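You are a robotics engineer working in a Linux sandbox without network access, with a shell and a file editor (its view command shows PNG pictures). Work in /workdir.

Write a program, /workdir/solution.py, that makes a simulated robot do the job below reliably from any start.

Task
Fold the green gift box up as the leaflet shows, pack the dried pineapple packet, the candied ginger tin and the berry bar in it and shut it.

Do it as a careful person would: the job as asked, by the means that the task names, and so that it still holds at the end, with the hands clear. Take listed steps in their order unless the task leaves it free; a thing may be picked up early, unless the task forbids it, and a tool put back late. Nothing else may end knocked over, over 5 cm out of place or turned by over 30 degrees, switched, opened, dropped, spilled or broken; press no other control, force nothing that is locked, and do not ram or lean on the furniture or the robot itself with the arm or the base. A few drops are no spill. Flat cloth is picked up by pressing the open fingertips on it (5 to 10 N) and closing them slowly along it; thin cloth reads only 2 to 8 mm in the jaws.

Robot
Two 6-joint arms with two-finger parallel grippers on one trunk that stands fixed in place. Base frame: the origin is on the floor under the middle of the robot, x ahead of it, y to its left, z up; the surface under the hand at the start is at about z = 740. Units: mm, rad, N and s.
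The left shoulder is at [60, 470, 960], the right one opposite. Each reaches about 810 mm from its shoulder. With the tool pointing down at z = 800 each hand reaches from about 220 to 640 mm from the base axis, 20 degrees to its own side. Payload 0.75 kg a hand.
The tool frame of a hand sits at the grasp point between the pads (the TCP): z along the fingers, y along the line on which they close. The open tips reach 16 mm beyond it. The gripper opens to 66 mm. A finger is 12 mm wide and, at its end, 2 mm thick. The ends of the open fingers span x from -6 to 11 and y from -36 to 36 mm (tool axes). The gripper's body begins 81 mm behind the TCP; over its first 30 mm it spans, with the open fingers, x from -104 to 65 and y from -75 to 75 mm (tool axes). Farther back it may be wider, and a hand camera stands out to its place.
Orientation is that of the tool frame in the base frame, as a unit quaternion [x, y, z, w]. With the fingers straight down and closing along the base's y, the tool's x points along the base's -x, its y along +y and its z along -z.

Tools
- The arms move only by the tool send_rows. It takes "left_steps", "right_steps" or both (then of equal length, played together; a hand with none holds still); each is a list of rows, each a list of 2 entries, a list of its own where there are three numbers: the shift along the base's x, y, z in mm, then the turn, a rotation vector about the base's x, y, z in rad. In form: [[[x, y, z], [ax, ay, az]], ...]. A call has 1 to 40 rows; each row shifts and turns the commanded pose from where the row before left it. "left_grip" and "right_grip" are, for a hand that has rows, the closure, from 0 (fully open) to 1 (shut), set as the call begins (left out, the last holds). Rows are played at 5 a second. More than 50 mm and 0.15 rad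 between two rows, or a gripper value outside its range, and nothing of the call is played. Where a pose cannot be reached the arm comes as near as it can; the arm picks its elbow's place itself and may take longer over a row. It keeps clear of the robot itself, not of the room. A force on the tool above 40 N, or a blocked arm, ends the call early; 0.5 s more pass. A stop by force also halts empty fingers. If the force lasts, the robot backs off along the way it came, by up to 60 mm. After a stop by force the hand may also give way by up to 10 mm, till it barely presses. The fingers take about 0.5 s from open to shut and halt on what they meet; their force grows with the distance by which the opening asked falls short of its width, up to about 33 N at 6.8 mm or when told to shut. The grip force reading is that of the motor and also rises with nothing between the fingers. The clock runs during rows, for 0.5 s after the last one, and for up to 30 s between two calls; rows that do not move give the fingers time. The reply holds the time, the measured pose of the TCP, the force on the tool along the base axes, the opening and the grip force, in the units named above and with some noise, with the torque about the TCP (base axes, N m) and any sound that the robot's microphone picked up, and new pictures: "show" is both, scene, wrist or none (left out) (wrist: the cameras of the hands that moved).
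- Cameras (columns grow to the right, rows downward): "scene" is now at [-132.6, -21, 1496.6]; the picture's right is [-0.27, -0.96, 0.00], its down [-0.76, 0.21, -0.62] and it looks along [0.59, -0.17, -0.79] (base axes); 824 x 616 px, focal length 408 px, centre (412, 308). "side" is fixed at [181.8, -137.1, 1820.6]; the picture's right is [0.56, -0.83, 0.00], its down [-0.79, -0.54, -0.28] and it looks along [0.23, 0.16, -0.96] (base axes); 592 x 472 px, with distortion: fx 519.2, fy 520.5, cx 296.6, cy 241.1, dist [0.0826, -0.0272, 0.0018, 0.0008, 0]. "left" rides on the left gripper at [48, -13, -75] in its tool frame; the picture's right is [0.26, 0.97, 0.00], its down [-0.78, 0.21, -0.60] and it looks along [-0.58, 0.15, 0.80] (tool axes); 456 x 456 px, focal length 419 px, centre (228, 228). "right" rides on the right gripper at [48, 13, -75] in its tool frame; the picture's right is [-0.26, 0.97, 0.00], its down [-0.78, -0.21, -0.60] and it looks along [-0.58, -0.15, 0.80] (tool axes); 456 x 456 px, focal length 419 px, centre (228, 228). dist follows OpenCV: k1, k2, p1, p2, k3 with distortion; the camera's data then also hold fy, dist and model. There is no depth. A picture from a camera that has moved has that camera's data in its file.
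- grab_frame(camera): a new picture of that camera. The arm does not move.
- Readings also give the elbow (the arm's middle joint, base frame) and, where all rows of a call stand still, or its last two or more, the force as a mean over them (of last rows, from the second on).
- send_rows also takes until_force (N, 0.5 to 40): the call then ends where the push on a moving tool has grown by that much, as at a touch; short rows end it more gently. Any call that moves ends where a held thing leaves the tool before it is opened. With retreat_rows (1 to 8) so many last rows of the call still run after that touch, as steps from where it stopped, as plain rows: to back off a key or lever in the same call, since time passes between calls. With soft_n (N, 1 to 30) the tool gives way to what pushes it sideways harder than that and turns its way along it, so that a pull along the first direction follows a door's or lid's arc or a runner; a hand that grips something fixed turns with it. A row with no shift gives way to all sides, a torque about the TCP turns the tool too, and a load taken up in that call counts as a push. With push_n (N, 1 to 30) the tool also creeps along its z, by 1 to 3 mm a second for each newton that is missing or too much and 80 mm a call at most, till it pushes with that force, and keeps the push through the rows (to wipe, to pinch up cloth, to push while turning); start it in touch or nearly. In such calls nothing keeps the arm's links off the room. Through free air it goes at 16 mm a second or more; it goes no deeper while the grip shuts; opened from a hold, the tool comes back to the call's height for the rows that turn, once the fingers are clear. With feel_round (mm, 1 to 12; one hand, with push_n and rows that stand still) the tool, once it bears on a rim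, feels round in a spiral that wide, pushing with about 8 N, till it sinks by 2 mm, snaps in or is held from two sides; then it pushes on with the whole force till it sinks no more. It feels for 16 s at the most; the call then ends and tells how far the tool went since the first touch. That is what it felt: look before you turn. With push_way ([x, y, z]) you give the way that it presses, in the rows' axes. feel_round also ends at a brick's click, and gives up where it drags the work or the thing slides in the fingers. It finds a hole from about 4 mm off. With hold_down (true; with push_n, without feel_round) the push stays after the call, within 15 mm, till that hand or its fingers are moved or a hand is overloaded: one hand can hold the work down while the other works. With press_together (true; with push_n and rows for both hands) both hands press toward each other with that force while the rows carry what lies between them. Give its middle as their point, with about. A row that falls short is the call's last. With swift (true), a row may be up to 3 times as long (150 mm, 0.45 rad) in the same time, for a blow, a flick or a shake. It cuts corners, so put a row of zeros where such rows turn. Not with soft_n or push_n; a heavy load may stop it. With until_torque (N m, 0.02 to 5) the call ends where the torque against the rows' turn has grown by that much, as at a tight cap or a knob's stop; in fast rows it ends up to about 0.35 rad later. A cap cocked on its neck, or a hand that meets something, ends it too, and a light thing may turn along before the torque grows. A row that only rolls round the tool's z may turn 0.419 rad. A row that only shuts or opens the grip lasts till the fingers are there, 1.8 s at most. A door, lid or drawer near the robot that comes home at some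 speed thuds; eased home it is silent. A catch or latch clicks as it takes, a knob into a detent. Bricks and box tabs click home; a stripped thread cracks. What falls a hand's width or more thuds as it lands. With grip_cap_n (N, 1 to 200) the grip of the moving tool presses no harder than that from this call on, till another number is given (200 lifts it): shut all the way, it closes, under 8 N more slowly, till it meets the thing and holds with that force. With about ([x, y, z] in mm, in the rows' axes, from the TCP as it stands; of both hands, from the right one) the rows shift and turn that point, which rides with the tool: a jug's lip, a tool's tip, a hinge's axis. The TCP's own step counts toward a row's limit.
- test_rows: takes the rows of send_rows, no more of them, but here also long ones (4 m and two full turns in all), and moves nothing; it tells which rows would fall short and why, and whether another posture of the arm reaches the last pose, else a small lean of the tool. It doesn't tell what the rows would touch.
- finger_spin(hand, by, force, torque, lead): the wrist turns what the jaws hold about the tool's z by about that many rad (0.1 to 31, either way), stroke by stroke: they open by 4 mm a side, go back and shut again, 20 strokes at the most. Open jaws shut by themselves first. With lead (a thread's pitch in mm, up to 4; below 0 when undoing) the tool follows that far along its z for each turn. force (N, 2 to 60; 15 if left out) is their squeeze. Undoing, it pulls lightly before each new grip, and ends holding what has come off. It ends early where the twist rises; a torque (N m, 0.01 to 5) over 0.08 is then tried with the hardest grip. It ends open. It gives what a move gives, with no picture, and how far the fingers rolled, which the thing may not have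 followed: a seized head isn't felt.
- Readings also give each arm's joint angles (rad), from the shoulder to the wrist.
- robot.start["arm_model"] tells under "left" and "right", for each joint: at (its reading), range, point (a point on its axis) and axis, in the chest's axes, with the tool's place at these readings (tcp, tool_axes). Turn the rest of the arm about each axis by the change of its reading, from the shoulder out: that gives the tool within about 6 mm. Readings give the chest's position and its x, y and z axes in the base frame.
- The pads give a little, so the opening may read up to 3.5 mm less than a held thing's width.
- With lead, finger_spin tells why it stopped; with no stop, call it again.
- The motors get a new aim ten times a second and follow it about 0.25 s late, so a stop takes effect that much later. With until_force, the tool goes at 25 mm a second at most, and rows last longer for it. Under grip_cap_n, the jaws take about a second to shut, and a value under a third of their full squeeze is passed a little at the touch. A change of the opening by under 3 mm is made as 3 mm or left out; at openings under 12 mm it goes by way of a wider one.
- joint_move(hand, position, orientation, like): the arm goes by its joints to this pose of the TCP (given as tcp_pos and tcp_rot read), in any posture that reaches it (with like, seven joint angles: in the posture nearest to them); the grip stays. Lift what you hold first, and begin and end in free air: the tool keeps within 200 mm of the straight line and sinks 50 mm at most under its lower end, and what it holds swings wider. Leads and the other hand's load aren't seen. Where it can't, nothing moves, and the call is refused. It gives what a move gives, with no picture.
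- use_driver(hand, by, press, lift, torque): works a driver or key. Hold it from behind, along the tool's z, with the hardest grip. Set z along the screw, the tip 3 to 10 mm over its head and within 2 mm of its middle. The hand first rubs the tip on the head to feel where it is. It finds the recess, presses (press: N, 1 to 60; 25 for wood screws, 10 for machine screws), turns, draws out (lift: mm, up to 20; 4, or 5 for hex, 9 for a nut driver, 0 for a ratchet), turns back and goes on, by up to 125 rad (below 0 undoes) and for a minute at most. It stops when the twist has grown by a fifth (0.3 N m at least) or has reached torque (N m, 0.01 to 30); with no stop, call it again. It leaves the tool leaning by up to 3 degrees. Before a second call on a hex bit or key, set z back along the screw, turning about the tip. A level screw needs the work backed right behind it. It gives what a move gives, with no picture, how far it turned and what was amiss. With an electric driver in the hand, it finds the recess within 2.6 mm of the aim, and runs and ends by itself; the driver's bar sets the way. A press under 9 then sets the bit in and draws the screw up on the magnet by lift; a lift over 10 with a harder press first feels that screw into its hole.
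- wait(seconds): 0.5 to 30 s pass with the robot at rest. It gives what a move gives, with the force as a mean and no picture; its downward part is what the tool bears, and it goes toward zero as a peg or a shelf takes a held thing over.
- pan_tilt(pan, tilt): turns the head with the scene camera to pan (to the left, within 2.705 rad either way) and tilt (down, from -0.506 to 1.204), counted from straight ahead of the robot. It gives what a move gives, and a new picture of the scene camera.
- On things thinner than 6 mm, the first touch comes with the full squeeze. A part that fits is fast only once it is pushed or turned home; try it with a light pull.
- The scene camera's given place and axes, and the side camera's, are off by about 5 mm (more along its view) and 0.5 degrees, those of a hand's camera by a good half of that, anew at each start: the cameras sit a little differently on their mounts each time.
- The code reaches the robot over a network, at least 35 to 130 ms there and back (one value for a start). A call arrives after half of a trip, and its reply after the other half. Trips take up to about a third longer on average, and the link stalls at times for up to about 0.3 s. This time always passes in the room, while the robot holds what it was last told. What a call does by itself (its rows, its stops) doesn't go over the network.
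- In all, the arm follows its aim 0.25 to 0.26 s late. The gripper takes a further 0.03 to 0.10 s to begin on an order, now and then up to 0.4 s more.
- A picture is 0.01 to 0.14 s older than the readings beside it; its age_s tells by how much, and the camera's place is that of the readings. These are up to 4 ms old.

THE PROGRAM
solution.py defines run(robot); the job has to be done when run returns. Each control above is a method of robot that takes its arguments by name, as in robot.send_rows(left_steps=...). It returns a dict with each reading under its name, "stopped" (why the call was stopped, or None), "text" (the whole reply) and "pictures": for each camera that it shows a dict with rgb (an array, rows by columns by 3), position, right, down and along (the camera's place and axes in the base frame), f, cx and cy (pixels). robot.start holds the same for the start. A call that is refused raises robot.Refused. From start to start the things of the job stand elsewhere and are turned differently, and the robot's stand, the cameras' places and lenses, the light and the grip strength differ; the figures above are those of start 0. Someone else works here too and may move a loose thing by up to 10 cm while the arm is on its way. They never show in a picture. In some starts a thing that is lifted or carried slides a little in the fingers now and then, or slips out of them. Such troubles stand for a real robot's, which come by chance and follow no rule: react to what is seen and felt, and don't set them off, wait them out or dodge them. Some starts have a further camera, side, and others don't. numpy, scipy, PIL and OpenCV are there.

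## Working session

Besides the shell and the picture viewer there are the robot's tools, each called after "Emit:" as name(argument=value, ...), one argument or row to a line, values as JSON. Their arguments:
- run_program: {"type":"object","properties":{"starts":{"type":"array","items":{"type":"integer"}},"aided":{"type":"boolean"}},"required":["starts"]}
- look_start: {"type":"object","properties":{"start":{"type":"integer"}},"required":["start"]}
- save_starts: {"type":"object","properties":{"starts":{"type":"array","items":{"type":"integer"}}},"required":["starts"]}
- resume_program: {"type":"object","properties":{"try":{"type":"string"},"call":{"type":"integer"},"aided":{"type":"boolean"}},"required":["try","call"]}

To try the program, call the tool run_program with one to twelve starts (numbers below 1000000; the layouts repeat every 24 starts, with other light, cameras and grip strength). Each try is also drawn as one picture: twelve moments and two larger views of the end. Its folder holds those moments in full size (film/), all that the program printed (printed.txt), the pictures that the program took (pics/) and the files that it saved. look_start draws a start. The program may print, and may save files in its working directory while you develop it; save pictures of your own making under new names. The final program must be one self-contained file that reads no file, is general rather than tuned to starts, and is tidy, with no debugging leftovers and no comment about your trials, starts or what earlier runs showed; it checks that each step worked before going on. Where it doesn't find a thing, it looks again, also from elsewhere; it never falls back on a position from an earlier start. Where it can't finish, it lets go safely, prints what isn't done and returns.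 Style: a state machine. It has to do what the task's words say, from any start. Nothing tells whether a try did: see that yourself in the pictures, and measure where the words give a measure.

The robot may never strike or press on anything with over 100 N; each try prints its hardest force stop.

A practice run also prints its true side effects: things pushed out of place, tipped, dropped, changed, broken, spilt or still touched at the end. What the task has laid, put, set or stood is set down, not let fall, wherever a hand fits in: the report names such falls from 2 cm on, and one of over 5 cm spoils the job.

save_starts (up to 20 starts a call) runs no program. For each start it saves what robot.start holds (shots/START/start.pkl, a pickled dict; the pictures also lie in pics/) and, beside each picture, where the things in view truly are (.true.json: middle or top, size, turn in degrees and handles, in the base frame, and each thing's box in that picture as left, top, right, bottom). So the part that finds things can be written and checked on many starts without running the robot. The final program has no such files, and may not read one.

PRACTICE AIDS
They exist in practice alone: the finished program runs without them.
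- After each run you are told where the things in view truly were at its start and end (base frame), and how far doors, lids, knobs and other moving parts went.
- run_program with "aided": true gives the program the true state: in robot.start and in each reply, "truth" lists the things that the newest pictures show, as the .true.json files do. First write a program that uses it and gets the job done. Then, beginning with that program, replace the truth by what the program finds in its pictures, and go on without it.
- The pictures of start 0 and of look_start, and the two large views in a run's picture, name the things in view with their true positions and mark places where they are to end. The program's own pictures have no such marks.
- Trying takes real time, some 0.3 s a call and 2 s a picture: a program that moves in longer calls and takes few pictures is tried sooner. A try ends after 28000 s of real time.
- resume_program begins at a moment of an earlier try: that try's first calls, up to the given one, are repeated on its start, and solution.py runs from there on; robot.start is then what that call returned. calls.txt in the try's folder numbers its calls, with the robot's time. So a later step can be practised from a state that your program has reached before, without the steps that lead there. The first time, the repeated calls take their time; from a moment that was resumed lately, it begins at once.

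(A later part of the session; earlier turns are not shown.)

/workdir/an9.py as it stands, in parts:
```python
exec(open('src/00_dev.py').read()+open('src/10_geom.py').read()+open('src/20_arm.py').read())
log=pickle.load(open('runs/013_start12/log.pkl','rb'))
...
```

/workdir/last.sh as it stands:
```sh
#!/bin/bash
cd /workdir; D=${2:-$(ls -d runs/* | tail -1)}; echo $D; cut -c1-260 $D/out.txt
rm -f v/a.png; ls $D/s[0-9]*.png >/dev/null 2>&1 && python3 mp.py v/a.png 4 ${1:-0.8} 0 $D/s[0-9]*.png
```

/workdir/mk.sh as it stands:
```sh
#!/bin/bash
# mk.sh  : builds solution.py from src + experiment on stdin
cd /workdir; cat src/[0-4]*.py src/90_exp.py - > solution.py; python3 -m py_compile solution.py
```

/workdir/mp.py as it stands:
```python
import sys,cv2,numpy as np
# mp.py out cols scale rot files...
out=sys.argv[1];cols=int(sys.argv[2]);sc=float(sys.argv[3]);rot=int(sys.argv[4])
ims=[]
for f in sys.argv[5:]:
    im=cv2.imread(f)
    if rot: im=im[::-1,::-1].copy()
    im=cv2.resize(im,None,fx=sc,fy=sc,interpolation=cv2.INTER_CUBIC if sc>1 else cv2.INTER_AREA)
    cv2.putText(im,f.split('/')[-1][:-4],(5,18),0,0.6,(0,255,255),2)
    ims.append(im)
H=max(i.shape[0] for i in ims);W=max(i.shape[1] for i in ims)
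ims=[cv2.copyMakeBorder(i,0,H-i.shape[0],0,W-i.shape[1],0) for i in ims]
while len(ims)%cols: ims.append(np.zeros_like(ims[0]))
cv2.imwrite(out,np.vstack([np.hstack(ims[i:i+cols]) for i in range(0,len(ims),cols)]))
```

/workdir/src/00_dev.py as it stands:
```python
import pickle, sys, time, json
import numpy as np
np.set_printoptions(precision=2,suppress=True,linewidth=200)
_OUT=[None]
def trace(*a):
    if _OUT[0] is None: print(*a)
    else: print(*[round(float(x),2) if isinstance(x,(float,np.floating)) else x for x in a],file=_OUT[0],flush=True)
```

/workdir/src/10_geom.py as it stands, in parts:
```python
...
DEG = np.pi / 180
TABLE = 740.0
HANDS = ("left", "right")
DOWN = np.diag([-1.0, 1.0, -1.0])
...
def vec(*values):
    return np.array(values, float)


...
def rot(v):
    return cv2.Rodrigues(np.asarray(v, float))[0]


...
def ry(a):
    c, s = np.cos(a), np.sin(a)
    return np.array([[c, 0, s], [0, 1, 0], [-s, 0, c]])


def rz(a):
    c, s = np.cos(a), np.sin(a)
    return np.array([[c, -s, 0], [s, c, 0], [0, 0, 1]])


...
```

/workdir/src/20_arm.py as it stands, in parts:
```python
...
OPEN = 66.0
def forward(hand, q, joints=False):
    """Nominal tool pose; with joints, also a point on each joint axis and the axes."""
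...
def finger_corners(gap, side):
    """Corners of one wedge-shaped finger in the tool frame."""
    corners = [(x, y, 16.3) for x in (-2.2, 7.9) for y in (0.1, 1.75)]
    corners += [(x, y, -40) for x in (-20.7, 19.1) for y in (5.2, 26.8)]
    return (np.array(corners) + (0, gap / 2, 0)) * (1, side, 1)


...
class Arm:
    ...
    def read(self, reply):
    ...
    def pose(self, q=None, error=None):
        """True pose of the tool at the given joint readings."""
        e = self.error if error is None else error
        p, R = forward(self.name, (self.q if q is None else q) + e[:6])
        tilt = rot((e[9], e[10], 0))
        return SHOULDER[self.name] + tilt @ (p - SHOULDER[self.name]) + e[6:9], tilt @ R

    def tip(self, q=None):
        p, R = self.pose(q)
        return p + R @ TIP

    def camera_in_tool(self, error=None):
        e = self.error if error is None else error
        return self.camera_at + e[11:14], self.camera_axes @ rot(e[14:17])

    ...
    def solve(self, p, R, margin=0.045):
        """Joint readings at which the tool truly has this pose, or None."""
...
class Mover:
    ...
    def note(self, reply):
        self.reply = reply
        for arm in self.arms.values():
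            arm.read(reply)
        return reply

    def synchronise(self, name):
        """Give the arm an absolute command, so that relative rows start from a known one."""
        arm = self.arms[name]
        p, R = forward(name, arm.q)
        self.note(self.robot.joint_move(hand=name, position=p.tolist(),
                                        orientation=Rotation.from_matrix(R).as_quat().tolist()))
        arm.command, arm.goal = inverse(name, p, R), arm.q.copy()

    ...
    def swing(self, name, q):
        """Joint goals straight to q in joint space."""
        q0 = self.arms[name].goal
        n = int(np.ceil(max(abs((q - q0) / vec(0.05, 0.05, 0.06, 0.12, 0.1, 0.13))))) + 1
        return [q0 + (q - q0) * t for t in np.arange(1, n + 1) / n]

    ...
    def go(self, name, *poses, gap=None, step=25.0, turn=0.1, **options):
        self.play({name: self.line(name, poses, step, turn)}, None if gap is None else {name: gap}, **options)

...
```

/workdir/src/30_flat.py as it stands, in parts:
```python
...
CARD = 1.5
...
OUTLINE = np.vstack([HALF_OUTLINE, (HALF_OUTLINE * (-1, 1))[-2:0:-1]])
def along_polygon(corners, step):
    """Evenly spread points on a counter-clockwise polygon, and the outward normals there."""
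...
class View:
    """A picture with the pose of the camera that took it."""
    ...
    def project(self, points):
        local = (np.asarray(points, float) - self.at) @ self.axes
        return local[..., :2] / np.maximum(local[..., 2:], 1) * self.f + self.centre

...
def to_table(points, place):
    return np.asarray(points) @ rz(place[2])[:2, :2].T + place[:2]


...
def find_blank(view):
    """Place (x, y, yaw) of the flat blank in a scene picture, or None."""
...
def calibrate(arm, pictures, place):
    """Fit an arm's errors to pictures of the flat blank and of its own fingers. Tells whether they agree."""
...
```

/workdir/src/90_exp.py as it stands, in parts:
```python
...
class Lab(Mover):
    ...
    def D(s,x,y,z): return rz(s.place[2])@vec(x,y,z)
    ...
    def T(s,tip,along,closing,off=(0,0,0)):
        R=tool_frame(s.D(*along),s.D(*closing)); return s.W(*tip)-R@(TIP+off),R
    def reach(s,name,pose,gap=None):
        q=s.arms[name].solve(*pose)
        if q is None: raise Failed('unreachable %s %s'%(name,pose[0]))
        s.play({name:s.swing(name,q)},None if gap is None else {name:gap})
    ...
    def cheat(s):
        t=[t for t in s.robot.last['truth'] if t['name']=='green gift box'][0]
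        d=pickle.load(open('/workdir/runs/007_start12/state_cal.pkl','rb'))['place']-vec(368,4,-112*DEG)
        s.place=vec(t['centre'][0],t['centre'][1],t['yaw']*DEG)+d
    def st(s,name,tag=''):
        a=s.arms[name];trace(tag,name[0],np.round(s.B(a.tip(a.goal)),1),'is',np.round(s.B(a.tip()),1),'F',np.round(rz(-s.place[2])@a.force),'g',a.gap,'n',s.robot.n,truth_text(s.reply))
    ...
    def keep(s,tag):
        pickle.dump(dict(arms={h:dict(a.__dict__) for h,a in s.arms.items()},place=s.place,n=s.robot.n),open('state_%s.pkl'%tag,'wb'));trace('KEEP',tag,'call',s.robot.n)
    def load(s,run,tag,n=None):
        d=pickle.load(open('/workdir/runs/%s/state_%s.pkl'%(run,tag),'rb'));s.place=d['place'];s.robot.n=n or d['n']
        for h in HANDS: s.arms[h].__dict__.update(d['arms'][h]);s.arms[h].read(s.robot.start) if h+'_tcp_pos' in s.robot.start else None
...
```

Emit:
resume_program(
  try="017_start12",
  call=95,
  aided=true,
)

```text
start 12: the program ran to its end; ended at 314 s after 25 calls; force stops 0; side effects: giftbox is still touched; giftbox back is still touched; picture: runs/019_start12/film.png
truly, at the start (base frame, mm): green gift box middle [368.0, 4.0, 741.0], turned -112.0 degrees; dried pineapple packet middle [271.0, 241.0, 753.0], turned 171.0 degrees; green gift box inside top [371.0, 3.0, 742.0], turned -112.0 degrees; candied ginger tin middle [461.0, 250.0, 753.0], turned 5.0 degrees; berry bar middle [565.0, 259.0, 750.0], turned 122.0 degrees; lamp post middle [531.0, 348.0, 835.0], turned -90.0 degrees; lamp post middle [531.0, 402.0, 835.0], turned -90.0 degrees; green gift box right outer wall middle [326.0, -99.0, 741.0], turned to -0.0 degrees (shut 90.0, open 0.0); kale marker middle [415.0, 375.0, 775.0], turned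 -90.0 degrees; basil marker middle [465.0, 375.0, 775.0], turned -90.0 degrees; green gift box right wall top middle [316.0, -124.0, 741.0], turned to -0.0 degrees (shut 90.0, open 0.0); green gift box back wall middle [438.0, -24.0, 741.0], turned to -0.0 degrees (shut 90.0, open 0.0); green gift box right back ear middle [398.0, -121.0, 741.0], turned to 0.0 degrees (shut 90.0, open 0.0); green gift box front wall middle [297.0, 32.0, 741.0], turned to 0.0 degrees (shut 90.0, open 0.0); green gift box right front ear middle [259.0, -66.0, 741.0], turned to -0.0 degrees (shut 90.0, open 0.0); chard marker middle [365.0, 375.0, 775.0], turned -90.0 degrees
truly, at the end (base frame, mm): green gift box middle [371.0, 27.0, 741.0], turned -105.0 degrees; dried pineapple packet middle [271.0, 241.0, 753.0], turned 171.0 degrees; green gift box inside top [374.0, 26.0, 742.0], turned -105.0 degrees; candied ginger tin middle [461.0, 250.0, 753.0], turned 5.0 degrees; berry bar middle [565.0, 259.0, 750.0], turned 122.0 degrees; green gift box right wall top middle [334.0, -107.0, 742.0], turned to 11.6 degrees (shut 90.0, open 0.0); green gift box right inner wall middle [335.0, -103.0, 766.0], turned to 93.1 degrees (shut 90.0, open 0.0); green gift box back wall middle [444.0, 6.0, 741.0], turned to 0.0 degrees (shut 90.0, open 0.0); green gift box right outer wall middle [341.0, -80.0, 741.0], turned to 0.0 degrees (shut 90.0, open 0.0); green gift box front wall middle [298.0, 47.0, 741.0], turned to 0.4 degrees (shut 90.0, open 0.0); green gift box right back ear middle [414.0, -95.0, 741.0], turned to 0.3 degrees (shut 90.0, open 0.0); green gift box left outer wall middle [400.0, 134.0, 741.0], turned to 0.1 degrees (shut 90.0, open 0.0); green gift box right front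 ear middle [271.0, -55.0, 741.0], turned to 0.1 degrees (shut 90.0, open 0.0); green gift box left wall top middle [407.0, 160.0, 741.0], turned to -0.0 degrees (shut 90.0, open 0.0); green gift box left front ear middle [327.0, 148.0, 741.0], turned to 0.4 degrees (shut 90.0, open 0.0); green gift box lid middle [516.0, -14.0, 741.0], turned to -0.0 degrees (shut 90.0, open 0.0)
truly, parts that move: green gift box right outer wall turns from 90 (shut) to 0 (open) degrees: -0 at the start, -0 to 8.6 on the way, 0 at the end; green gift box right wall top turns from 90 (shut) to 0 (open) degrees: -0 at the start, -0 to 24.4 on the way, 11.6 at the end; green gift box back wall turns from 90 (shut) to 0 (open) degrees: -0 at the start, -0 to 0.1 on the way, 0 at the end; green gift box right back ear turns from 90 (shut) to 0 (open) degrees: 0 at the start, 0 to 0.4 on the way, 0.3 at the end; green gift box front wall turns from 90 (shut) to 0 (open) degrees: 0 at the start, 0 to 0.4 on the way, 0.4 at the end; green gift box right front ear turns from 90 (shut) to 0 (open) degrees: -0 at the start, -0 to 0.1 on the way, 0.1 at the end; green gift box right inner wall turns from 90 (shut) to 0 (open) degrees: 41.4 at the start, 40.2 to 155.8 on the way, 93.1 at the end; green gift box left outer wall turns from 90 (shut) to 0 (open) degrees: 0.4 at the start, 0.1 to 0.4 on the way, 0.1 at the end
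```

```bash
cd /workdir; ./last.sh 0.8
```

```text
runs/019_start12
hold l [ -6.4 -14.6 -17.9] is [ 0.2 -1.2  5.4] F [-2. -3. 24.] g 65.6 n 100 rI=40 rT=1 ~370,27,741/-106/0
KEEP hold call 100
to 90 r [143.4   0.   40.8] is [145.9   1.5  39.1] F [ 3. -2.  1.] g 0.0 n 102 rI=72 rO=7 rT=7 ~370,27,741/-106/0
    free r [179.3  -0.   12.1] is [179.3  -0.2  12.2] F [-1.  0.  2.] g 0.0 n 103 rI=41 rO=1 rT=1 ~370,27,741/-106/0
to 90 r [143.4   0.   40.8] is [146.1  -0.1  38.4] F [ 3. -1.  1.] g 0.0 n 104 rI=73 rO=6 rT=7 ~370,27,741/-106/0
waited r [143.4   0.   40.8] is [144.5   0.8  38. ] F [ 2. -0.  1.] g 0.0 n 105 rI=75 rO=6 rT=7 ~370,27,741/-106/0
    free r [179.3  -0.   12.1] is [178.3  -0.4  11.9] F [-1.  1.  1.] g 0.0 n 106 rI=41 rO=1 rT=1 ~370,27,741/-106/0
to 120 r [123.1  -0.   36.6] is [125.5   1.6  34.5] F [ 3. -1.  1.] g 0.0 n 107 rI=105 rO=9 rT=11 ~370,27,741/-106/0
    free r [179.3  -0.   12.1] is [177.7   0.3  11.4] F [-0.  0.  2.] g 0.0 n 108 rI=53 rO=2 rT=1 ~370,27,741/-106/0
to 140 r [111.9   0.   28.4] is [114.2   1.2  26.9] F [ 3. -1.  1.] g 0.0 n 109 rI=130 rO=6 rT=10 ~370,27,741/-106/0
    free r [179.3  -0.   12.1] is [178.8   0.3  11.1] F [-1. -0.  2.] g 0.0 n 110 rI=67 rO=2 rT=1 ~371,27,741/-106/0
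to 160 r [104.2  -0.   16.8] is [104.2   1.8  15.8] F [2. 0. 2.] g 0.0 n 111 rI=153 rO=2 rT=8 ~371,27,741/-106/0
    free r [179.3  -0.   12.1] is [178.3   1.1  11.4] F [-1. -0.  1.] g 0.0 n 112 rI=80 rT=1 ~371,27,741/-106/0
to 175 r [101.3  -0.    6.7] is [101.9   1.1   5.3] F [ 2. -1.  3.] g 0.0 n 113 rI=156 rT=22 ~371,27,741/-106/0
    free r [179.3  -0.   12.1] is [178.2   0.2  11.2] F [-1.  0.  2.] g 0.0 n 114 rI=86 rT=7 ~371,27,741/-106/0
to 180 r [100.9   0.    3.2] is [99.9  1.8  3.6] F [ 6. -2.  7.] g 0.0 n 115 rI=156 rT=24 ~371,27,741/-106/0
waited r [100.9   0.    3.2] is [98.5  2.3  3.6] F [ 5. -2.  5.] g 0.0 n 116 rI=156 rT=24 ~371,27,741/-105/0
    free r [179.3  -0.   12.1] is [177.5   0.4   9.8] F [0. 1. 1.] g 0.0 n 117 rI=93 rT=12 ~371,27,741/-105/0
waited r [179.3  -0.   12.1] is [179.2  -0.5   8. ] F [-0. -0. -0.] g 0.0 n 118 rI=93 rT=12 ~371,27,741/-105/0
snap d rI=93 rT=12 ~371,27,741/-105/0
KEEP end call 120
```

```bash
cd /workdir; ./mk.sh <<'E'
def exp(s):
    s.load('019_start12','end')
    L,R='left','right'
    a=s.arms[R]
    s.robot.grab_frame(camera='scene'); s.cheat()
    ar=(-0.3,0,-0.95);c=(0,1,0)
    if abs(a.solve(*s.T((140,0,60),ar,c))[5]-a.q[5])>2: c=(0,-1,0)
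    def P(th,r=40,xh=140.9,zh=1.5):
        u=vec(np.cos(th*DEG),0,np.sin(th*DEG));n=vec(-u[2],0,u[0])
        return s.T(vec(xh,0,zh)+r*u+5*n,ar,c)
    p,Rr=a.pose()
    s.go(R,(p+s.D(20,0,10),Rr),(p+s.D(30,0,70),Rr));s.reach(R,s.T((180,0,75),ar,c));s.go(R,s.T((112,0,65),ar,c),P(125))
    for th,w in ((80,0),(60,0),(40,0),(20,0),(0,0),(0,15)):
        s.go(R,*[P(t) for t in np.arange(120,th-1,-10)],P(th));s.st(R,'to %d'%th)
        if w: s.note(s.robot.wait(seconds=w));s.st(R,'waited')
        s.go(R,*[P(t) for t in np.arange(th,121,10)],P(120));s.st(R,'    free')
    s.note(s.robot.wait(seconds=20));s.st(R,'waited')
    s.keep('end')
E
```

```text
(no output)
```

Emit:
resume_program(
  try="019_start12",
  call=120,
  aided=true,
)

```text
start 12: the program ran to its end; ended at 394 s after 18 calls; force stops 0; side effects: giftbox is still touched; giftbox back is still touched; picture: runs/020_start12/film.png
truly, at the start (base frame, mm): green gift box middle [368.0, 4.0, 741.0], turned -112.0 degrees; dried pineapple packet middle [271.0, 241.0, 753.0], turned 171.0 degrees; green gift box inside top [371.0, 3.0, 742.0], turned -112.0 degrees; candied ginger tin middle [461.0, 250.0, 753.0], turned 5.0 degrees; berry bar middle [565.0, 259.0, 750.0], turned 122.0 degrees; lamp post middle [531.0, 348.0, 835.0], turned -90.0 degrees; lamp post middle [531.0, 402.0, 835.0], turned -90.0 degrees; green gift box right outer wall middle [326.0, -99.0, 741.0], turned to -0.0 degrees (shut 90.0, open 0.0); kale marker middle [415.0, 375.0, 775.0], turned -90.0 degrees; basil marker middle [465.0, 375.0, 775.0], turned -90.0 degrees; green gift box right wall top middle [316.0, -124.0, 741.0], turned to -0.0 degrees (shut 90.0, open 0.0); green gift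 box back wall middle [438.0, -24.0, 741.0], turned to -0.0 degrees (shut 90.0, open 0.0); green gift box right back ear middle [398.0, -121.0, 741.0], turned to 0.0 degrees (shut 90.0, open 0.0); green gift box front wall middle [297.0, 32.0, 741.0], turned to 0.0 degrees (shut 90.0, open 0.0); green gift box right front ear middle [259.0, -66.0, 741.0], turned to -0.0 degrees (shut 90.0, open 0.0); chard marker middle [365.0, 375.0, 775.0], turned -90.0 degrees
truly, at the end (base frame, mm): green gift box middle [371.0, 26.0, 741.0], turned -105.0 degrees; dried pineapple packet middle [271.0, 241.0, 753.0], turned 171.0 degrees; green gift box inside top [374.0, 25.0, 742.0], turned -105.0 degrees; candied ginger tin middle [461.0, 250.0, 753.0], turned 5.0 degrees; berry bar middle [565.0, 259.0, 750.0], turned 122.0 degrees; green gift box right outer wall middle [341.0, -81.0, 741.0], turned to 0.0 degrees (shut 90.0, open 0.0); green gift box right wall top middle [334.0, -107.0, 741.0], turned to 7.4 degrees (shut 90.0, open 0.0); green gift box right inner wall middle [327.0, -130.0, 752.0], turned to 18.5 degrees (shut 90.0, open 0.0); green gift box back wall middle [444.0, 6.0, 741.0], turned to 0.0 degrees (shut 90.0, open 0.0); green gift box right back ear middle [414.0, -95.0, 741.0], turned to 0.3 degrees (shut 90.0, open 0.0); green gift box right front ear middle [271.0, -55.0, 741.0], turned to 0.0 degrees (shut 90.0, open 0.0); green gift box front wall middle [298.0, 46.0, 741.0], turned to 0.3 degrees (shut 90.0, open 0.0); green gift box left outer wall middle [400.0, 133.0, 741.0], turned to 0.0 degrees (shut 90.0, open 0.0); green gift box left wall top middle [407.0, 160.0, 741.0], turned to -0.0 degrees (shut 90.0, open 0.0); green gift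 box left front ear middle [327.0, 148.0, 741.0], turned to 0.4 degrees (shut 90.0, open 0.0); green gift box lid middle [516.0, -14.0, 741.0], turned to -0.0 degrees (shut 90.0, open 0.0)
truly, parts that move: green gift box right outer wall turns from 90 (shut) to 0 (open) degrees: -0 at the start, -0.1 to 8.6 on the way, 0 at the end; green gift box right wall top turns from 90 (shut) to 0 (open) degrees: -0 at the start, -0 to 24.4 on the way, 7.4 at the end; green gift box back wall turns from 90 (shut) to 0 (open) degrees: -0 at the start, -0 to 0.1 on the way, 0 at the end; green gift box right back ear turns from 90 (shut) to 0 (open) degrees: 0 at the start, 0 to 0.4 on the way, 0.3 at the end; green gift box front wall turns from 90 (shut) to 0 (open) degrees: 0 at the start, 0 to 0.4 on the way, 0.3 at the end; green gift box right front ear turns from 90 (shut) to 0 (open) degrees: -0 at the start, -0 to 0.1 on the way, 0 at the end; green gift box right inner wall turns from 90 (shut) to 0 (open) degrees: 41.4 at the start, -3.9 to 155.8 on the way, 18.5 at the end; green gift box left outer wall turns from 90 (shut) to 0 (open) degrees: 0.4 at the start, 0 to 0.4 on the way, 0 at the end
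```

```bash
cd /workdir; ./last.sh 0.8
```

```text
runs/020_start12
to 80 r [142.9   0.   41.8] is [140.8   0.4  40.2] F [-3.  2. -2.] g 0.0 n 125 rI=67 rT=8 ~371,27,741/-105/0
    free r [116.6  -0.   33.6] is [116.2   0.5  32.7] F [ 3. -1.  1.] g 0.0 n 126 rI=75 rT=8 ~371,27,741/-105/0
to 60 r [156.6  -0.   38.6] is [155.2  -0.3  37.2] F [-4.  1. -1.] g 0.0 n 127 rI=51 rT=6 ~371,27,741/-105/0
    free r [116.6  -0.   33.6] is [110.3   2.6  39.6] F [-0. -1.  8.] g 0.0 n 128 rI=110 rT=3 ~371,27,741/-105/0
to 40 r [168.3   0.   31.1] is [167.1  -0.7  29.6] F [-3.  1. -2.] g 0.0 n 129 rI=35 rT=3 ~371,27,741/-105/0
    free r [116.6  -0.   33.6] is [116.9   0.3  32. ] F [ 2. -1.  0.] g 0.0 n 130 rI=63 rT=8 ~371,27,741/-105/0
to 20 r [176.8  -0.   19.9] is [174.3   0.2  18.6] F [ 1. -0.  2.] g 0.0 n 131 rI=17 rT=4 ~371,27,741/-105/0
    free r [116.6  -0.   33.6] is [115.8   0.   31. ] F [ 3. -1.  1.] g 0.0 n 132 rI=45 rT=7 ~371,27,741/-105/0
to 0 r [180.9  -0.    6.5] is [178.3  -0.7   5.3] F [-1. -0.  2.] g 0.0 n 133 rI=-2 rT=4 ~371,27,741/-105/0
    free r [116.6  -0.   33.6] is [114.9   0.8  31.4] F [ 3. -1.  1.] g 0.0 n 134 rI=26 rT=7 ~371,27,741/-105/0
to 0 r [180.9  -0.    6.5] is [178.8   0.4   6. ] F [ 0. -0.  1.] g 0.0 n 135 rI=-1 rT=5 ~371,27,741/-105/0
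waited r [180.9  -0.    6.5] is [180.3   0.5   4.2] F [0. 1. 0.] g 0.0 n 136 rI=-4 rT=5 ~371,26,741/-105/0
    free r [116.6  -0.   33.6] is [115.2   0.3  31.3] F [ 3. -0.  1.] g 0.0 n 137 rI=18 rT=7 ~371,26,741/-105/0
waited r [116.6  -0.   33.6] is [113.7   0.2  31.1] F [ 0. -1.  1.] g 0.0 n 138 rI=18 rT=7 ~371,26,741/-105/0
KEEP end call 138
```

```bash
cd /workdir; ./mk.sh <<'E'
def exp(s):
    s.load('020_start12','end')
    L,R='left','right'
    a=s.arms[R]
    s.robot.grab_frame(camera='scene'); s.cheat()
    ar=(-0.7,0,-0.7);c=(-1,0,0)
    def P(th,r=40,xh=140.9,zh=.75):
        u=vec(np.cos(th*DEG),0,np.sin(th*DEG));n=vec(-u[2],0,u[0])
        return s.T(vec(xh,0,zh)+r*u-2.5*n,ar,c)
    p,Rr=a.pose()
    s.go(R,(p+s.D(60,0,20),Rr));s.reach(R,s.T((200,0,40),ar,c));s.go(R,s.T((200,0,5),ar,c),P(15,42))
    for th,w in ((60,0),(105,0),(105,30),(175,0),(175,5),(175,10),(175,30),(175,30),(175,30)):
        s.go(R,*[P(t) for t in np.arange(20,th+1,10)],P(th));s.st(R,'to %d'%th)
        if w: s.note(s.robot.wait(seconds=w));s.st(R,'waited %d'%w)
        s.go(R,*[P(t) for t in np.arange(th,19,-10)],P(20));s.st(R,'    free')
    for k in range(2): s.note(s.robot.wait(seconds=30));s.st(R,'waited')
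    s.keep('end')
E
cat > lay.py <<'E'
import json,glob,numpy as np,cv2
exec(open('src/10_geom.py').read()+open('src/20_arm.py').read()+open('src/30_flat.py').read())
tiles=[]
for k in range(24):
    T={}
    for f in glob.glob(f'shots/{k}/pics/*.true.json'):
        for t in json.load(open(f))['things']:
            if 'centre' in t and 'size' in t: T[(t['name'],tuple(t['centre']))]=t
    im=np.full((230,400,3),255,np.uint8);P=lambda p:np.int32(np.round(np.c_[160-np.array(p)[:,1]/3.2,250-np.array(p)[:,0]/3.2]*16))
    for g in range(-700,800,100):
        cv2.polylines(im,[P([(0,g),(900,g)])],0,(225,225,225) if g else (150,150,150),1,8,4);cv2.polylines(im,[P([(g,-900),(g,900)])],0,(225,225,225) if g!=400 else (150,150,150),1,8,4)
    for (n,c),t in T.items():
        pl=np.r_[c[:2],t['yaw']*DEG];a,b=t['size'][:2]
        sh=OUTLINE if n=='green gift box' else np.array([(1,1),(-1,1),(-1,-1),(1,-1)])*(a/2,b/2)
        col=(0,140,0) if n=='green gift box' else (0,0,255) if n.split()[0] in('dried','candied','berry') else (255,0,0) if t['foot_top_z'][1]>790 else (90,90,90)
        cv2.polylines(im,[P(to_table(sh,pl))],1,col,1,cv2.LINE_AA,4)
    cv2.putText(im,str(k),(3,225),0,.6,(0,0,0),2);cv2.rectangle(im,(0,0),(399,229),(0,0,0));tiles.append(im)
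cv2.imwrite('v/b.png',np.vstack([np.hstack(tiles[i:i+4]) for i in range(0,24,4)]))
E
python3 lay.py
```

```text
(no output)
```

Emit:
resume_program(
  try="020_start12",
  call=138,
  aided=true,
)

```text
start 12: the program ran to its end; ended at 668 s after 30 calls; force stops 0; side effects: giftbox is still touched; giftbox back is still touched; picture: runs/021_start12/film.png
truly, at the start (base frame, mm): green gift box middle [368.0, 4.0, 741.0], turned -112.0 degrees; dried pineapple packet middle [271.0, 241.0, 753.0], turned 171.0 degrees; green gift box inside top [371.0, 3.0, 742.0], turned -112.0 degrees; candied ginger tin middle [461.0, 250.0, 753.0], turned 5.0 degrees; berry bar middle [565.0, 259.0, 750.0], turned 122.0 degrees; lamp post middle [531.0, 348.0, 835.0], turned -90.0 degrees; lamp post middle [531.0, 402.0, 835.0], turned -90.0 degrees; green gift box right outer wall middle [326.0, -99.0, 741.0], turned to -0.0 degrees (shut 90.0, open 0.0); kale marker middle [415.0, 375.0, 775.0], turned -90.0 degrees; basil marker middle [465.0, 375.0, 775.0], turned -90.0 degrees; green gift box right wall top middle [316.0, -124.0, 741.0], turned to -0.0 degrees (shut 90.0, open 0.0); green gift box back wall middle [438.0, -24.0, 741.0], turned to -0.0 degrees (shut 90.0, open 0.0); green gift box right back ear middle [398.0, -121.0, 741.0], turned to 0.0 degrees (shut 90.0, open 0.0); green gift box front wall middle [297.0, 32.0, 741.0], turned to 0.0 degrees (shut 90.0, open 0.0); green gift box right front ear middle [259.0, -66.0, 741.0], turned to -0.0 degrees (shut 90.0, open 0.0); chard marker middle [365.0, 375.0, 775.0], turned -90.0 degrees
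truly, at the end (base frame, mm): green gift box middle [370.0, 26.0, 741.0], turned -105.0 degrees; dried pineapple packet middle [271.0, 241.0, 753.0], turned 171.0 degrees; green gift box inside top [374.0, 25.0, 742.0], turned -105.0 degrees; candied ginger tin middle [461.0, 250.0, 753.0], turned 5.0 degrees; berry bar middle [565.0, 259.0, 750.0], turned 122.0 degrees; green gift box right wall top middle [334.0, -107.0, 742.0], turned to 11.6 degrees (shut 90.0, open 0.0); green gift box right inner wall middle [335.0, -103.0, 766.0], turned to 93.2 degrees (shut 90.0, open 0.0); green gift box back wall middle [444.0, 6.0, 741.0], turned to 0.0 degrees (shut 90.0, open 0.0); green gift box right outer wall middle [341.0, -81.0, 741.0], turned to 0.0 degrees (shut 90.0, open 0.0); green gift box front wall middle [298.0, 46.0, 741.0], turned to 0.2 degrees (shut 90.0, open 0.0); green gift box left outer wall middle [400.0, 133.0, 741.0], turned to 0.0 degrees (shut 90.0, open 0.0); green gift box right back ear middle [414.0, -95.0, 741.0], turned to 0.2 degrees (shut 90.0, open 0.0); green gift box right front ear middle [271.0, -56.0, 741.0], turned to 0.0 degrees (shut 90.0, open 0.0); green gift box left wall top middle [407.0, 160.0, 741.0], turned to -0.0 degrees (shut 90.0, open 0.0); green gift box left front ear middle [327.0, 147.0, 741.0], turned to 0.3 degrees (shut 90.0, open 0.0); green gift box lid middle [516.0, -14.0, 741.0], turned to -0.0 degrees (shut 90.0, open 0.0)
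truly, parts that move: green gift box right outer wall turns from 90 (shut) to 0 (open) degrees: -0 at the start, -0.1 to 4.7 on the way, 0 at the end; green gift box right wall top turns from 90 (shut) to 0 (open) degrees: -0 at the start, -0 to 24.4 on the way, 11.6 at the end; green gift box back wall turns from 90 (shut) to 0 (open) degrees: -0 at the start, -0 to -0 on the way, 0 at the end; green gift box right back ear turns from 90 (shut) to 0 (open) degrees: 0 at the start, 0 to 0.3 on the way, 0.2 at the end; green gift box front wall turns from 90 (shut) to 0 (open) degrees: 0 at the start, 0 to 0.4 on the way, 0.2 at the end; green gift box right front ear turns from 90 (shut) to 0 (open) degrees: -0 at the start, -0 to 0.1 on the way, 0 at the end; green gift box right inner wall turns from 90 (shut) to 0 (open) degrees: 93.1 at the start, -3.9 to 155.6 on the way, 93.2 at the end; green gift box left outer wall turns from 90 (shut) to 0 (open) degrees: 0.1 at the start, 0 to 0.1 on the way, 0 at the end
```

```bash
cd /workdir; ./last.sh 0.8 | sed 's/ r \[.*g 0.0//'
```

```text
runs/021_start12
to 60 n 143 rI=45 rO=2 rT=11 ~371,26,741/-105/0
    free n 144 rI=37 rO=2 rT=11 ~371,26,741/-105/0
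to 105 n 145 rI=84 rO=5 rT=16 ~371,26,741/-105/0
    free n 146 rI=37 rO=2 rT=11 ~371,26,741/-105/0
to 105 n 147 rI=83 rO=5 rT=15 ~371,26,741/-105/0
waited 30 n 148 rI=86 rO=5 rT=16 ~371,26,741/-105/0
    free n 149 rI=37 rO=2 rT=11 ~371,26,741/-105/0
to 175 n 150 rI=156 rT=24 ~371,26,741/-105/0
    free n 151 rI=82 rT=11 ~371,26,741/-105/0
to 175 n 152 rI=156 rT=24 ~371,26,741/-105/0
waited 5 n 153 rI=156 rT=24 ~371,26,741/-105/0
    free n 154 rI=92 rT=12 ~371,26,741/-105/0
to 175 n 155 rI=156 rT=24 ~371,26,741/-105/0
waited 10 n 156 rI=156 rT=24 ~371,26,741/-105/0
    free n 157 rI=93 rT=12 ~370,26,741/-105/0
to 175 n 158 rI=156 rT=24 ~370,26,741/-105/0
waited 30 n 159 rI=156 rT=24 ~370,26,741/-105/0
    free n 160 rI=93 rT=12 ~370,26,741/-105/0
to 175 n 161 rI=156 rT=24 ~370,26,741/-105/0
waited 30 n 162 rI=156 rT=24 ~371,26,741/-105/0
    free n 163 rI=93 rT=12 ~371,26,741/-105/0
to 175 n 164 rI=156 rT=24 ~371,26,741/-105/0
waited 30 n 165 rI=156 rT=24 ~371,26,741/-105/0
    free n 166 rI=93 rT=12 ~371,26,741/-105/0
waited n 167 rI=93 rT=12 ~371,26,741/-105/0
waited n 168 rI=93 rT=12 ~370,26,741/-105/0
KEEP end call 168
```

View /workdir/v/b.png

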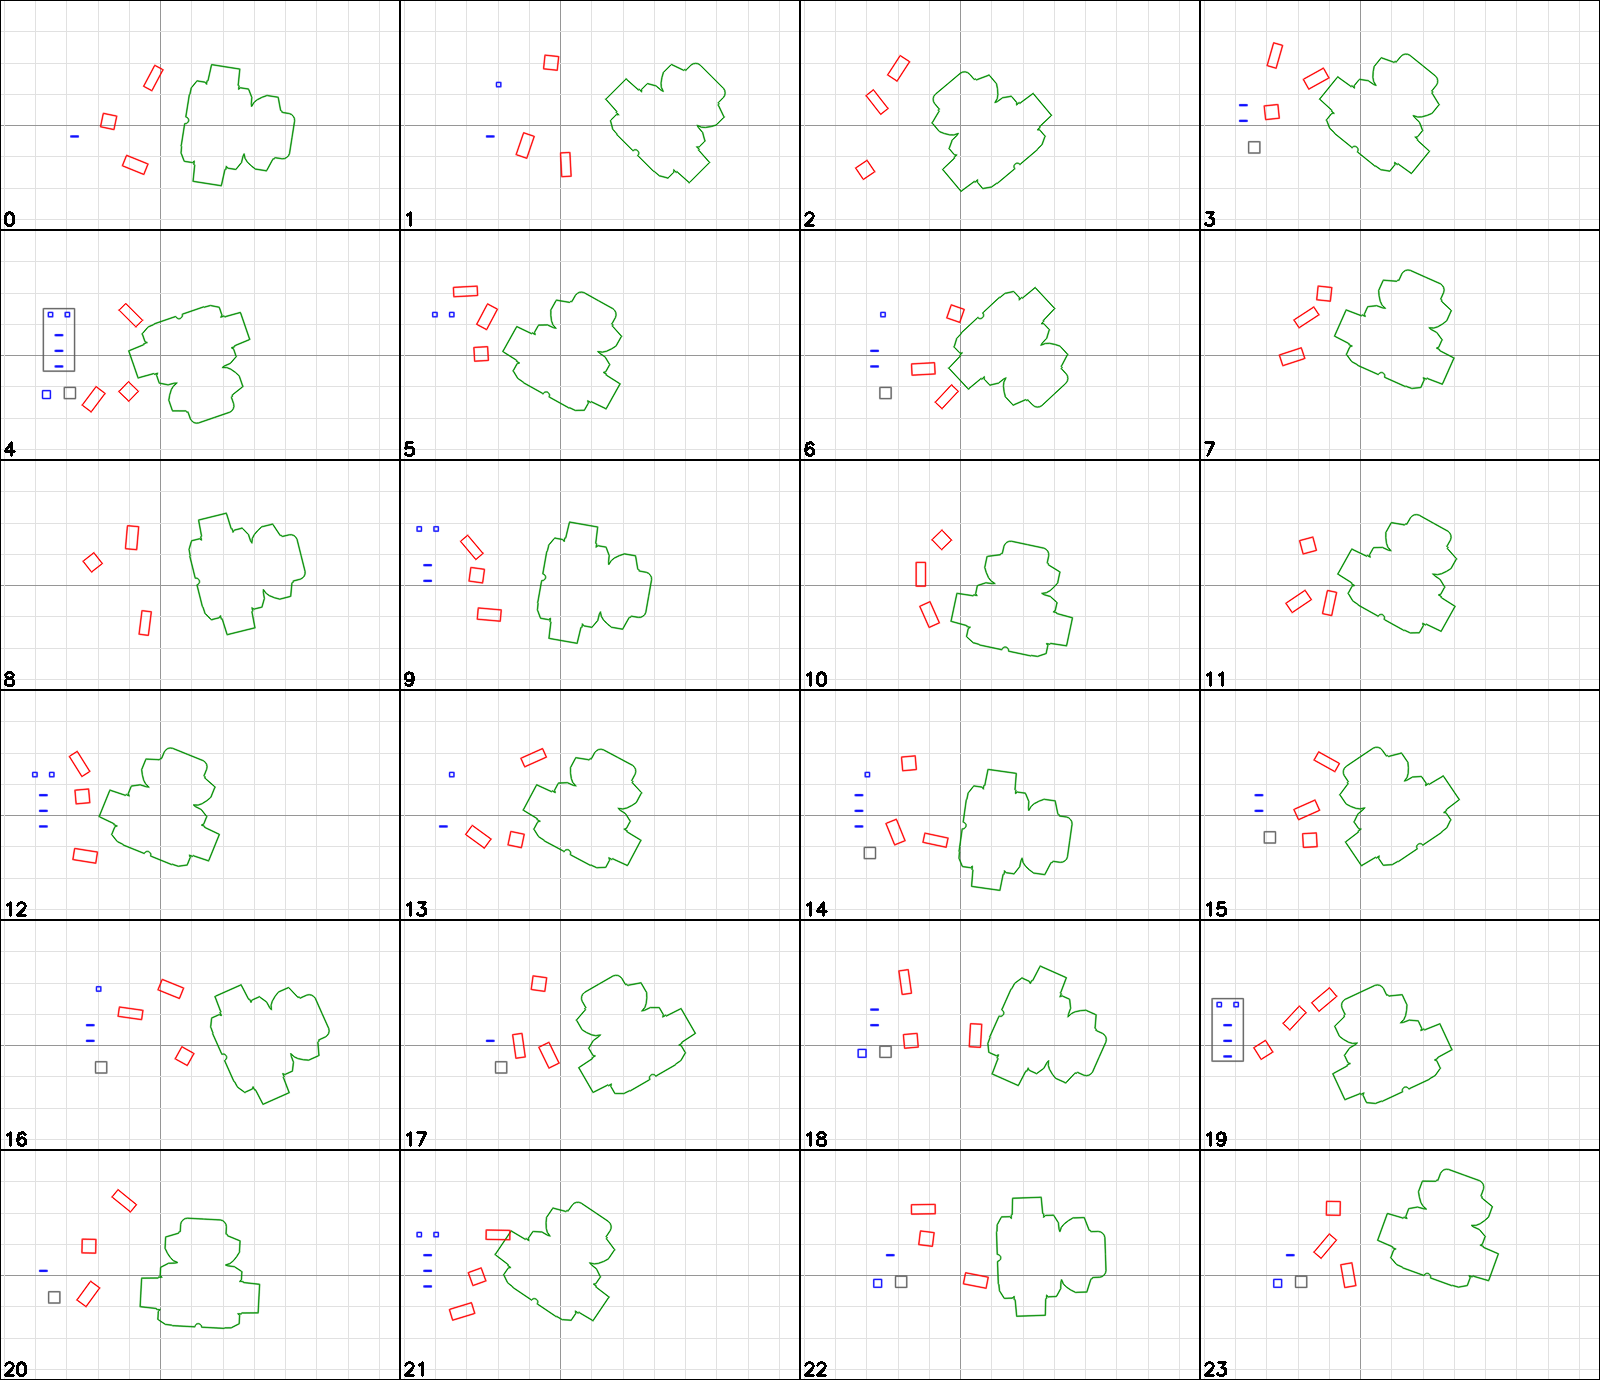

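```bash
cd /workdir; cat > src/35_box.py <<'E'

# ---------------------------------------------------------------- the box as hinged panels

def mirrored(half):
    return np.vstack([half, (np.array(half) * (-1, 1))[::-1]])


def make_panels():
    """For each panel: its parent, a point on its crease, the way from the crease to its free edge, its outline."""
    front = [(0.1, -90.2), (5.9, -92), (9.3, -95.4), (11.2, -101), (83.5, -101), (83.5, -50.6)]
    tuck = [(73.3, 200.7), (73.2, 224.3), (71.4, 231.8), (66.9, 238.4), (60.6, 242.9), (52.9, 245)]
    ear = np.array([(83, 52), (125.1, 52), (130.2, 57.4), (130.2, 83.5), (105.4, 98), (83, 99.6)])
    wing = [(76.5, 101.6), (90.6, 107.1), (100.6, 115.8), (111.2, 130.4), (119.2, 145.2), (119.2, 181.2), (76.5, 196.2)]
    panels = {"floor": (None, (0, 0), (0, 1), mirrored([(85.2, -50.6), (85.2, 50.6)])),
              "front": ("floor", (0, -50.6), (0, -1), mirrored(front)),
              "back": ("floor", (0, 50.6), (0, 1), mirrored([(83.5, 50.6), (83.5, 101.4)])),
              "lid": ("back", (0, 101.4), (0, 1), mirrored([(77, 101.4), (77, 200.7)])),
              "tuck": ("lid", (0, 200.7), (0, 1), mirrored(tuck))}
    for side, s in (("left", -1), ("right", 1)):
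        for name, parent, x, outline in (
                ("front ear", "front", 83, ear * (1, -1)), ("back ear", "back", 83, ear), ("wing", "lid", 76.5, wing),
                ("outer", "floor", 85.2, [(85.2, -52), (135.8, -52), (135.8, 52), (85.2, 52)]),
                ("top", side + " outer", 135.8, [(135.8, -49), (140.9, -48.7), (140.9, 48.7), (135.8, 49)]),
                ("inner", side + " top", 140.9, [(140.9, -48.7), (189, -45.8), (189, 45.8), (140.9, 48.7)])):
            panels[f"{side} {name}"] = (parent, (s * x, 0), (s, 0), np.array(outline) * (s, 1))
    return panels


PANELS = make_panels()
CREASES = [name for name in PANELS if name != "floor"]


class Box:
    """The box's place (x, y, yaw) on the table and the angles of its creases."""

    def __init__(self, place, angles=None):
        self.place = np.array(place, float)
        self.angles = {name: 0.0 for name in PANELS} | (angles or {})

    def bent(self, changes):
        return Box(self.place, self.angles | changes)

    def frame(self, panel="floor"):
        """Turn and shift that take a panel's points from the flat blank to where they are now."""
        parent, crease, outward, _ = PANELS[panel]
        if parent is None:
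            return rz(self.place[2]), np.r_[self.place[:2], TABLE + CARD / 2]
        R, p = self.frame(parent)
        fold, pivot = rot(vec(outward[1], -outward[0], 0) * self.angles[panel]), vec(*crease, 0)
        return R @ fold, p + R @ (pivot - fold @ pivot)

    def point(self, x, y, z=0.0, panel="floor"):
        """Base-frame place of a point of a panel; z counts from the middle of the card toward its inner face."""
        R, p = self.frame(panel)
        return p + R @ vec(x, y, z)

    def way(self, x, y, z=0.0, panel="floor"):
        return self.frame(panel)[0] @ vec(x, y, z)

    def local(self, point):
        R, p = self.frame()
        return (point - p) @ R

    def outline(self, panel):
        R, p = self.frame(panel)
        return p + PANELS[panel][3] @ R[:, :2].T

    def tool(self, azimuth, elevation, roll=0):
        """Tool axes for a hand that leans toward an azimuth of the box; all in degrees.

        At roll 0 the jaws close level and the side of the hand with the long bracket is uppermost."""
        return rz(self.place[2] + azimuth * DEG) @ ry((270 - elevation) * DEG) @ rz(np.pi + roll * DEG)
E
cat > src/90_exp.py <<'E'


# ---- experiment helpers
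TRUE={'front wall':'front','back wall':'back','lid':'lid','tuck flap':'tuck'}
SHORT={'front':'F','back':'B','lid':'Lid','tuck':'Tk'}
for s_ in HANDS:
    for a_,b_,c_ in (('front ear','front ear','FE'),('back ear','back ear','BE'),('outer wall','outer','O'),('wall top','top','T'),('inner wall','inner','I'),('lid wing','wing','W')):
        TRUE[s_+' '+a_]=s_+' '+b_;SHORT[s_+' '+b_]=s_[0]+c_
def truth_text(r):
    out=[]
    for t in r.get('truth',[]):
        n=t['name']
        if n=='green gift box': out.append('~%d,%d,%d/%d/%d'%(*t['centre'],t['yaw'],t['tilt']))
        elif n.startswith('green') and 'now' in t and abs(t['now'])>1.5: out.append('%s=%.0f'%(SHORT[TRUE[n[15:]]],t['now']))
    return ' '.join(sorted(out))
class Spy:
    def __init__(s,robot): s.robot=robot; s.start=robot.start; s.Refused=robot.Refused; s.n=0; s.last=robot.start; s.keys=set(robot.start)|{'left_mean force','right_mean force'}; s.true={}
    def __getattr__(s,name):
        f=getattr(s.robot,name)
        def call(**k):
            r=f(**k); s.last=r; s.n+=1
            for t in r.get('truth',[]): s.true[t['name']]=t
            for line in r['text'].split('\n'):
                if line.split(':')[0] not in s.keys and 'joints allow' not in line and name!='grab_frame': trace('   TEXT',s.n,line[:200])
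            return r
        return call
def cloud(lo,hi,step=9):
    g=np.stack(np.meshgrid(*[np.linspace(a,b,max(2,int((b-a)/step)+1)) for a,b in zip(lo,hi)]),-1).reshape(-1,3)
    return g[((g==lo)|(g==hi)).any(1)]
def hand_cloud(name,gap):
    y=-13 if name=='left' else 13
    P=[cloud(vec(*a),vec(*b)) for a,b in (((-35,-75,-111),(25,75,-81)),((-28,-32,-215),(28,32,-111)),((-104,-23,-128),(-35,23,-81)),((25,y-17,-111),(65,y+17,-78)))]
    F=[]
    for sd in(-1,1):
        c=finger_corners(gap,sd);F+=[c[:4]+(c[4:]-c[:4])*t for t in np.linspace(0,1.7,14)]
    return np.vstack(P),np.vstack(F)
def arm_cloud(a,q,gap=None):
    p,R=a.pose(q);body,fing=hand_cloud(a.name,a.gap if gap is None else gap);_,_,pts,ax=forward(a.name,q,True)
    ring=np.array([np.cos(t)*ax[2]+np.sin(t)*np.cross(ax[2],ax[3]) for t in np.arange(8)*np.pi/4])*33
    fore=np.vstack([pts[2]+(pts[4]-pts[2])*t+ring+a.error[6:9] for t in np.linspace(0,1.08,16)])
    return np.vstack([body@R.T+p,fore]),fing@R.T+p
def box_cloud(box):
    P=[];N=[]
    for n,(_,_,_,o) in PANELS.items():
        g=np.mgrid[o[:,0].min():o[:,0].max():6,o[:,1].min():o[:,1].max():6].reshape(2,-1).T
        g=np.vstack([[x for x in g if cv2.pointPolygonTest(np.float32(o),tuple(x),False)>=0] or o,along_polygon(o,4)[0]]);R,p=box.frame(n);P.append(p+g@R[:,:2].T);N+=[n]*len(g)
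    return np.vstack(P),N
class Lab(Mover):
    def __init__(s,robot):
        _OUT[0]=open('out.txt','w'); super().__init__(Spy(robot)); s.k=0; s.box=None; s.shots=[]; s.gauge=None; s.watch=True
    def play(s,goals,gaps=None,*a,**k):
        if s.watch and s.box is not None:
            worst={}
            for i in range(max(len(g) for g in goals.values())):
                q={h:goals[h][min(i,len(goals[h])-1)] if h in goals else s.arms[h].q for h in HANDS}
                C={h:arm_cloud(s.arms[h],q[h],(gaps or {}).get(h)) for h in HANDS}
                v={'hands':cKDTree(np.vstack(C['left'])).query(np.vstack(C['right']),distance_upper_bound=60)[0].min()}
                for h in goals:
                    b=C[h][0];v[h+' table']=b[:,2].min()-TABLE+5;b=np.vstack(C[h])-s.arms[h].error[6:9];v[h+' platform']=np.maximum(b[:,0]-175,b[:,2]-852).min()+10
                for n,x in v.items(): worst[n]=min(worst.get(n,1e9),x)
            w={n:round(x) for n,x in worst.items() if x<20}
            if w: trace('   NEAR',s.robot.n+1,w)
        super().play(goals,gaps,*a,**k)
    def park(s,name):
        a=s.arms[name]; p,R=a.pose()
        if p[2]<930: s.go(name,(vec(p[0],p[1],930)-30*R[:,2]*vec(1,1,0),R))
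        s.play({name:s.swing(name,a.solve(vec(270,400*a.side,1030),DOWN))})
    def head(s,x,y):
        s.note(s.robot.pan_tilt(pan=float(np.arctan2(y,x+150)),tilt=float(np.arctan2(750,np.hypot(x+140,y)))))
        return s.reply['pictures']['scene']
    def calib(s,name,place):
        a=s.arms[name];rng=np.random.default_rng(3);pics=[];at,axes=a.camera_in_tool()
        for yaw,lean in ((-1.1,0.0),(-.6,.6),(0,0.1),(.5,.6),(1.1,0.1),(.7,.4),(0,.7),(-.6,.2)):
            for _ in range(300):
                R=rot(np.r_[rng.normal(0,.15,2)+vec(-lean*a.side,0),0])@rz(yaw+rng.normal(0,.1))@DOWN
                tg=np.r_[to_table(rng.uniform(-1,1,2)*(90,50),place),TABLE]
                p=tg-(R@axes)[:,2]*rng.uniform(240,400)-R@at;q=a.solve(p,R,.1)
                if q is not None and p[2]>860 and 240<p[0]<520 and (R@axes)[2,2]<-.6: break
            else: continue
            s.play({name:s.swing(name,q)},{name:OPEN},rest=2,show='wrist');pics.append(s.reply['pictures'][name])
        return calibrate(a,pics,place)
    def true_place(s):
        t=s.robot.true['green gift box'];return vec(t['centre'][0],t['centre'][1],t['yaw']*DEG)
    def setup(s):
        for h in HANDS: s.park(h); s.synchronise(h)
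        place=find_blank(View(s.head(400,-100)));trace('place',place,truth_text(s.reply));s.gauge=place-s.true_place()
        for h in HANDS: s.calib(h,place); s.park(h)
        s.box=Box(place)
    def cheat(s):
        for c in ('scene','side'): s.robot.grab_frame(camera=c)
        s.box=Box(s.true_place()+s.gauge,{TRUE[n[15:]]:t['now']*DEG for n,t in s.robot.true.items() if n.startswith('green') and 'now' in t})
        trace('CHEAT',s.box.place[:2],round(s.box.place[2]/DEG),' '.join('%s=%.0f'%(SHORT[n],s.box.angles[n]/DEG) for n in CREASES if abs(s.box.angles[n])>1.5*DEG))
        return s.box
    def B(s,p): return np.round(s.box.local(p)+(0,0,CARD/2),1)
    def st(s,name,tag=''):
        a=s.arms[name];trace(tag,name[0],s.B(a.tip(a.goal)),'is',s.B(a.tip()),'F',np.round(rz(-s.box.place[2])@a.force),'n',s.robot.n,truth_text(s.reply))
    def snap(s,tag,cams=('scene','side')):
        for c in cams:
            r=s.robot.grab_frame(camera=c);p=r['pictures'][c];im=p['rgb'][...,::-1]
            s.shots.append(dict(tag=tag,cam=c,pic=p,truth=r.get('truth'),true=dict(s.robot.true),q={h:a.q.copy() for h,a in s.arms.items()},gap={h:a.gap for h,a in s.arms.items()},place=s.box.place.copy(),gauge=s.gauge))
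            if c in('scene','side'):
                u,v=np.int32(View(p).project(s.box.point(0,30,30)));im=cv2.copyMakeBorder(im,200,200,200,200,0)[v+200-114:v+200+114,u+200-114:u+200+114];im=cv2.resize(im,None,fx=2,fy=2,interpolation=cv2.INTER_CUBIC)
            im=cv2.convertScaleAbs(im,alpha=1.35);cv2.imwrite('s%02d_%s.png'%(s.k,tag),im);s.k+=1
    def keep(s,tag):
        pickle.dump(dict(arms={h:dict(a.__dict__) for h,a in s.arms.items()},place=s.box.place,angles=s.box.angles,n=s.robot.n,gauge=s.gauge,true=s.robot.true),open('state_%s.pkl'%tag,'wb'));trace('KEEP',tag,'call',s.robot.n)
    def load(s,run,tag):
        d=pickle.load(open('/workdir/runs/%s/state_%s.pkl'%(run,tag),'rb'));s.box=Box(d['place'],d.get('angles'));s.robot.n=d['n'];s.robot.true=d.get('true',{})
        s.gauge=d.get('gauge',d['place']-vec(368,4,-112*DEG))
        for h in HANDS: s.arms[h].__dict__.update(d['arms'][h])
def run(robot):
    if 'left' not in robot.start.get('pictures',{}) or 'right' not in robot.start['pictures']:
        st=pickle.load(open('/workdir/shots/12/start.pkl','rb'));robot.start.update({k:v for k,v in st.items() if k not in robot.start or k=='pictures'})
    s=Work(robot)
    try: exp(s)
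    except Exception:
        import traceback; trace(traceback.format_exc()[-700:])
        try: s.snap('fail')
        except Exception: pass
    pickle.dump(dict(shots=s.shots,arms={h:dict(a.__dict__) for h,a in s.arms.items()}),open('shots.pkl','wb'))
E
cat > mk.sh <<'E'
#!/bin/bash
cd /workdir; cat src/[0-4]*.py src/90_exp.py src/95_work.py - > solution.py; python3 -m py_compile solution.py
E
python3 - <<'E'
exec(''.join(open('/workdir/src/'+f).read() for f in ('00_dev.py','10_geom.py','20_arm.py','30_flat.py','35_box.py')))
b=Box((0,0,0))
print(b.tool(180,90),b.tool(180,45),b.tool(180,45,90))
b=b.bent({n:90*DEG for n in CREASES})
for n in PANELS: print(n,b.outline(n).min(0)-(0,0,740),b.outline(n).max(0)-(0,0,740))
E
```

```text
[[-1.  0. -0.]
 [ 0.  1.  0.]
 [ 0.  0. -1.]] [[-0.71  0.    0.71]
 [-0.    1.   -0.  ]
 [-0.71 -0.   -0.71]] [[-0.    0.71  0.71]
 [ 1.    0.   -0.  ]
 [-0.    0.71 -0.71]]
floor [-85.2  -50.6    0.75] [85.2  50.6   0.75]
front [-83.5  -50.6    0.75] [ 83.5  -50.6   51.15]
back [-83.5   50.6    0.75] [83.5  50.6  51.55]
lid [-77.   -48.7   51.55] [77.   50.6  51.55]
tuck [-73.3  -48.7    7.25] [ 73.3  -48.7   51.55]
left front ear [-83.   -50.6    2.15] [-83.    -3.4   49.75]
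left back ear [-83.     3.4    2.15] [-83.    50.6   49.75]
left wing [-76.5  -44.2    8.85] [-76.5   50.4   51.55]
left outer [-85.2  -52.     0.75] [-85.2   52.    51.35]
left top [-85.2  -49.    51.35] [-80.1   49.    51.35]
left inner [-80.1  -48.7    3.25] [-80.1   48.7   51.35]
right front ear [ 83.   -50.6    2.15] [83.   -3.4  49.75]
right back ear [83.    3.4   2.15] [83.   50.6  49.75]
right wing [ 76.5  -44.2    8.85] [76.5  50.4  51.55]
right outer [ 85.2  -52.     0.75] [85.2  52.   51.35]
right top [ 80.1  -49.    51.35] [85.2  49.   51.35]
right inner [ 80.1  -48.7    3.25] [80.1  48.7  51.35]
```

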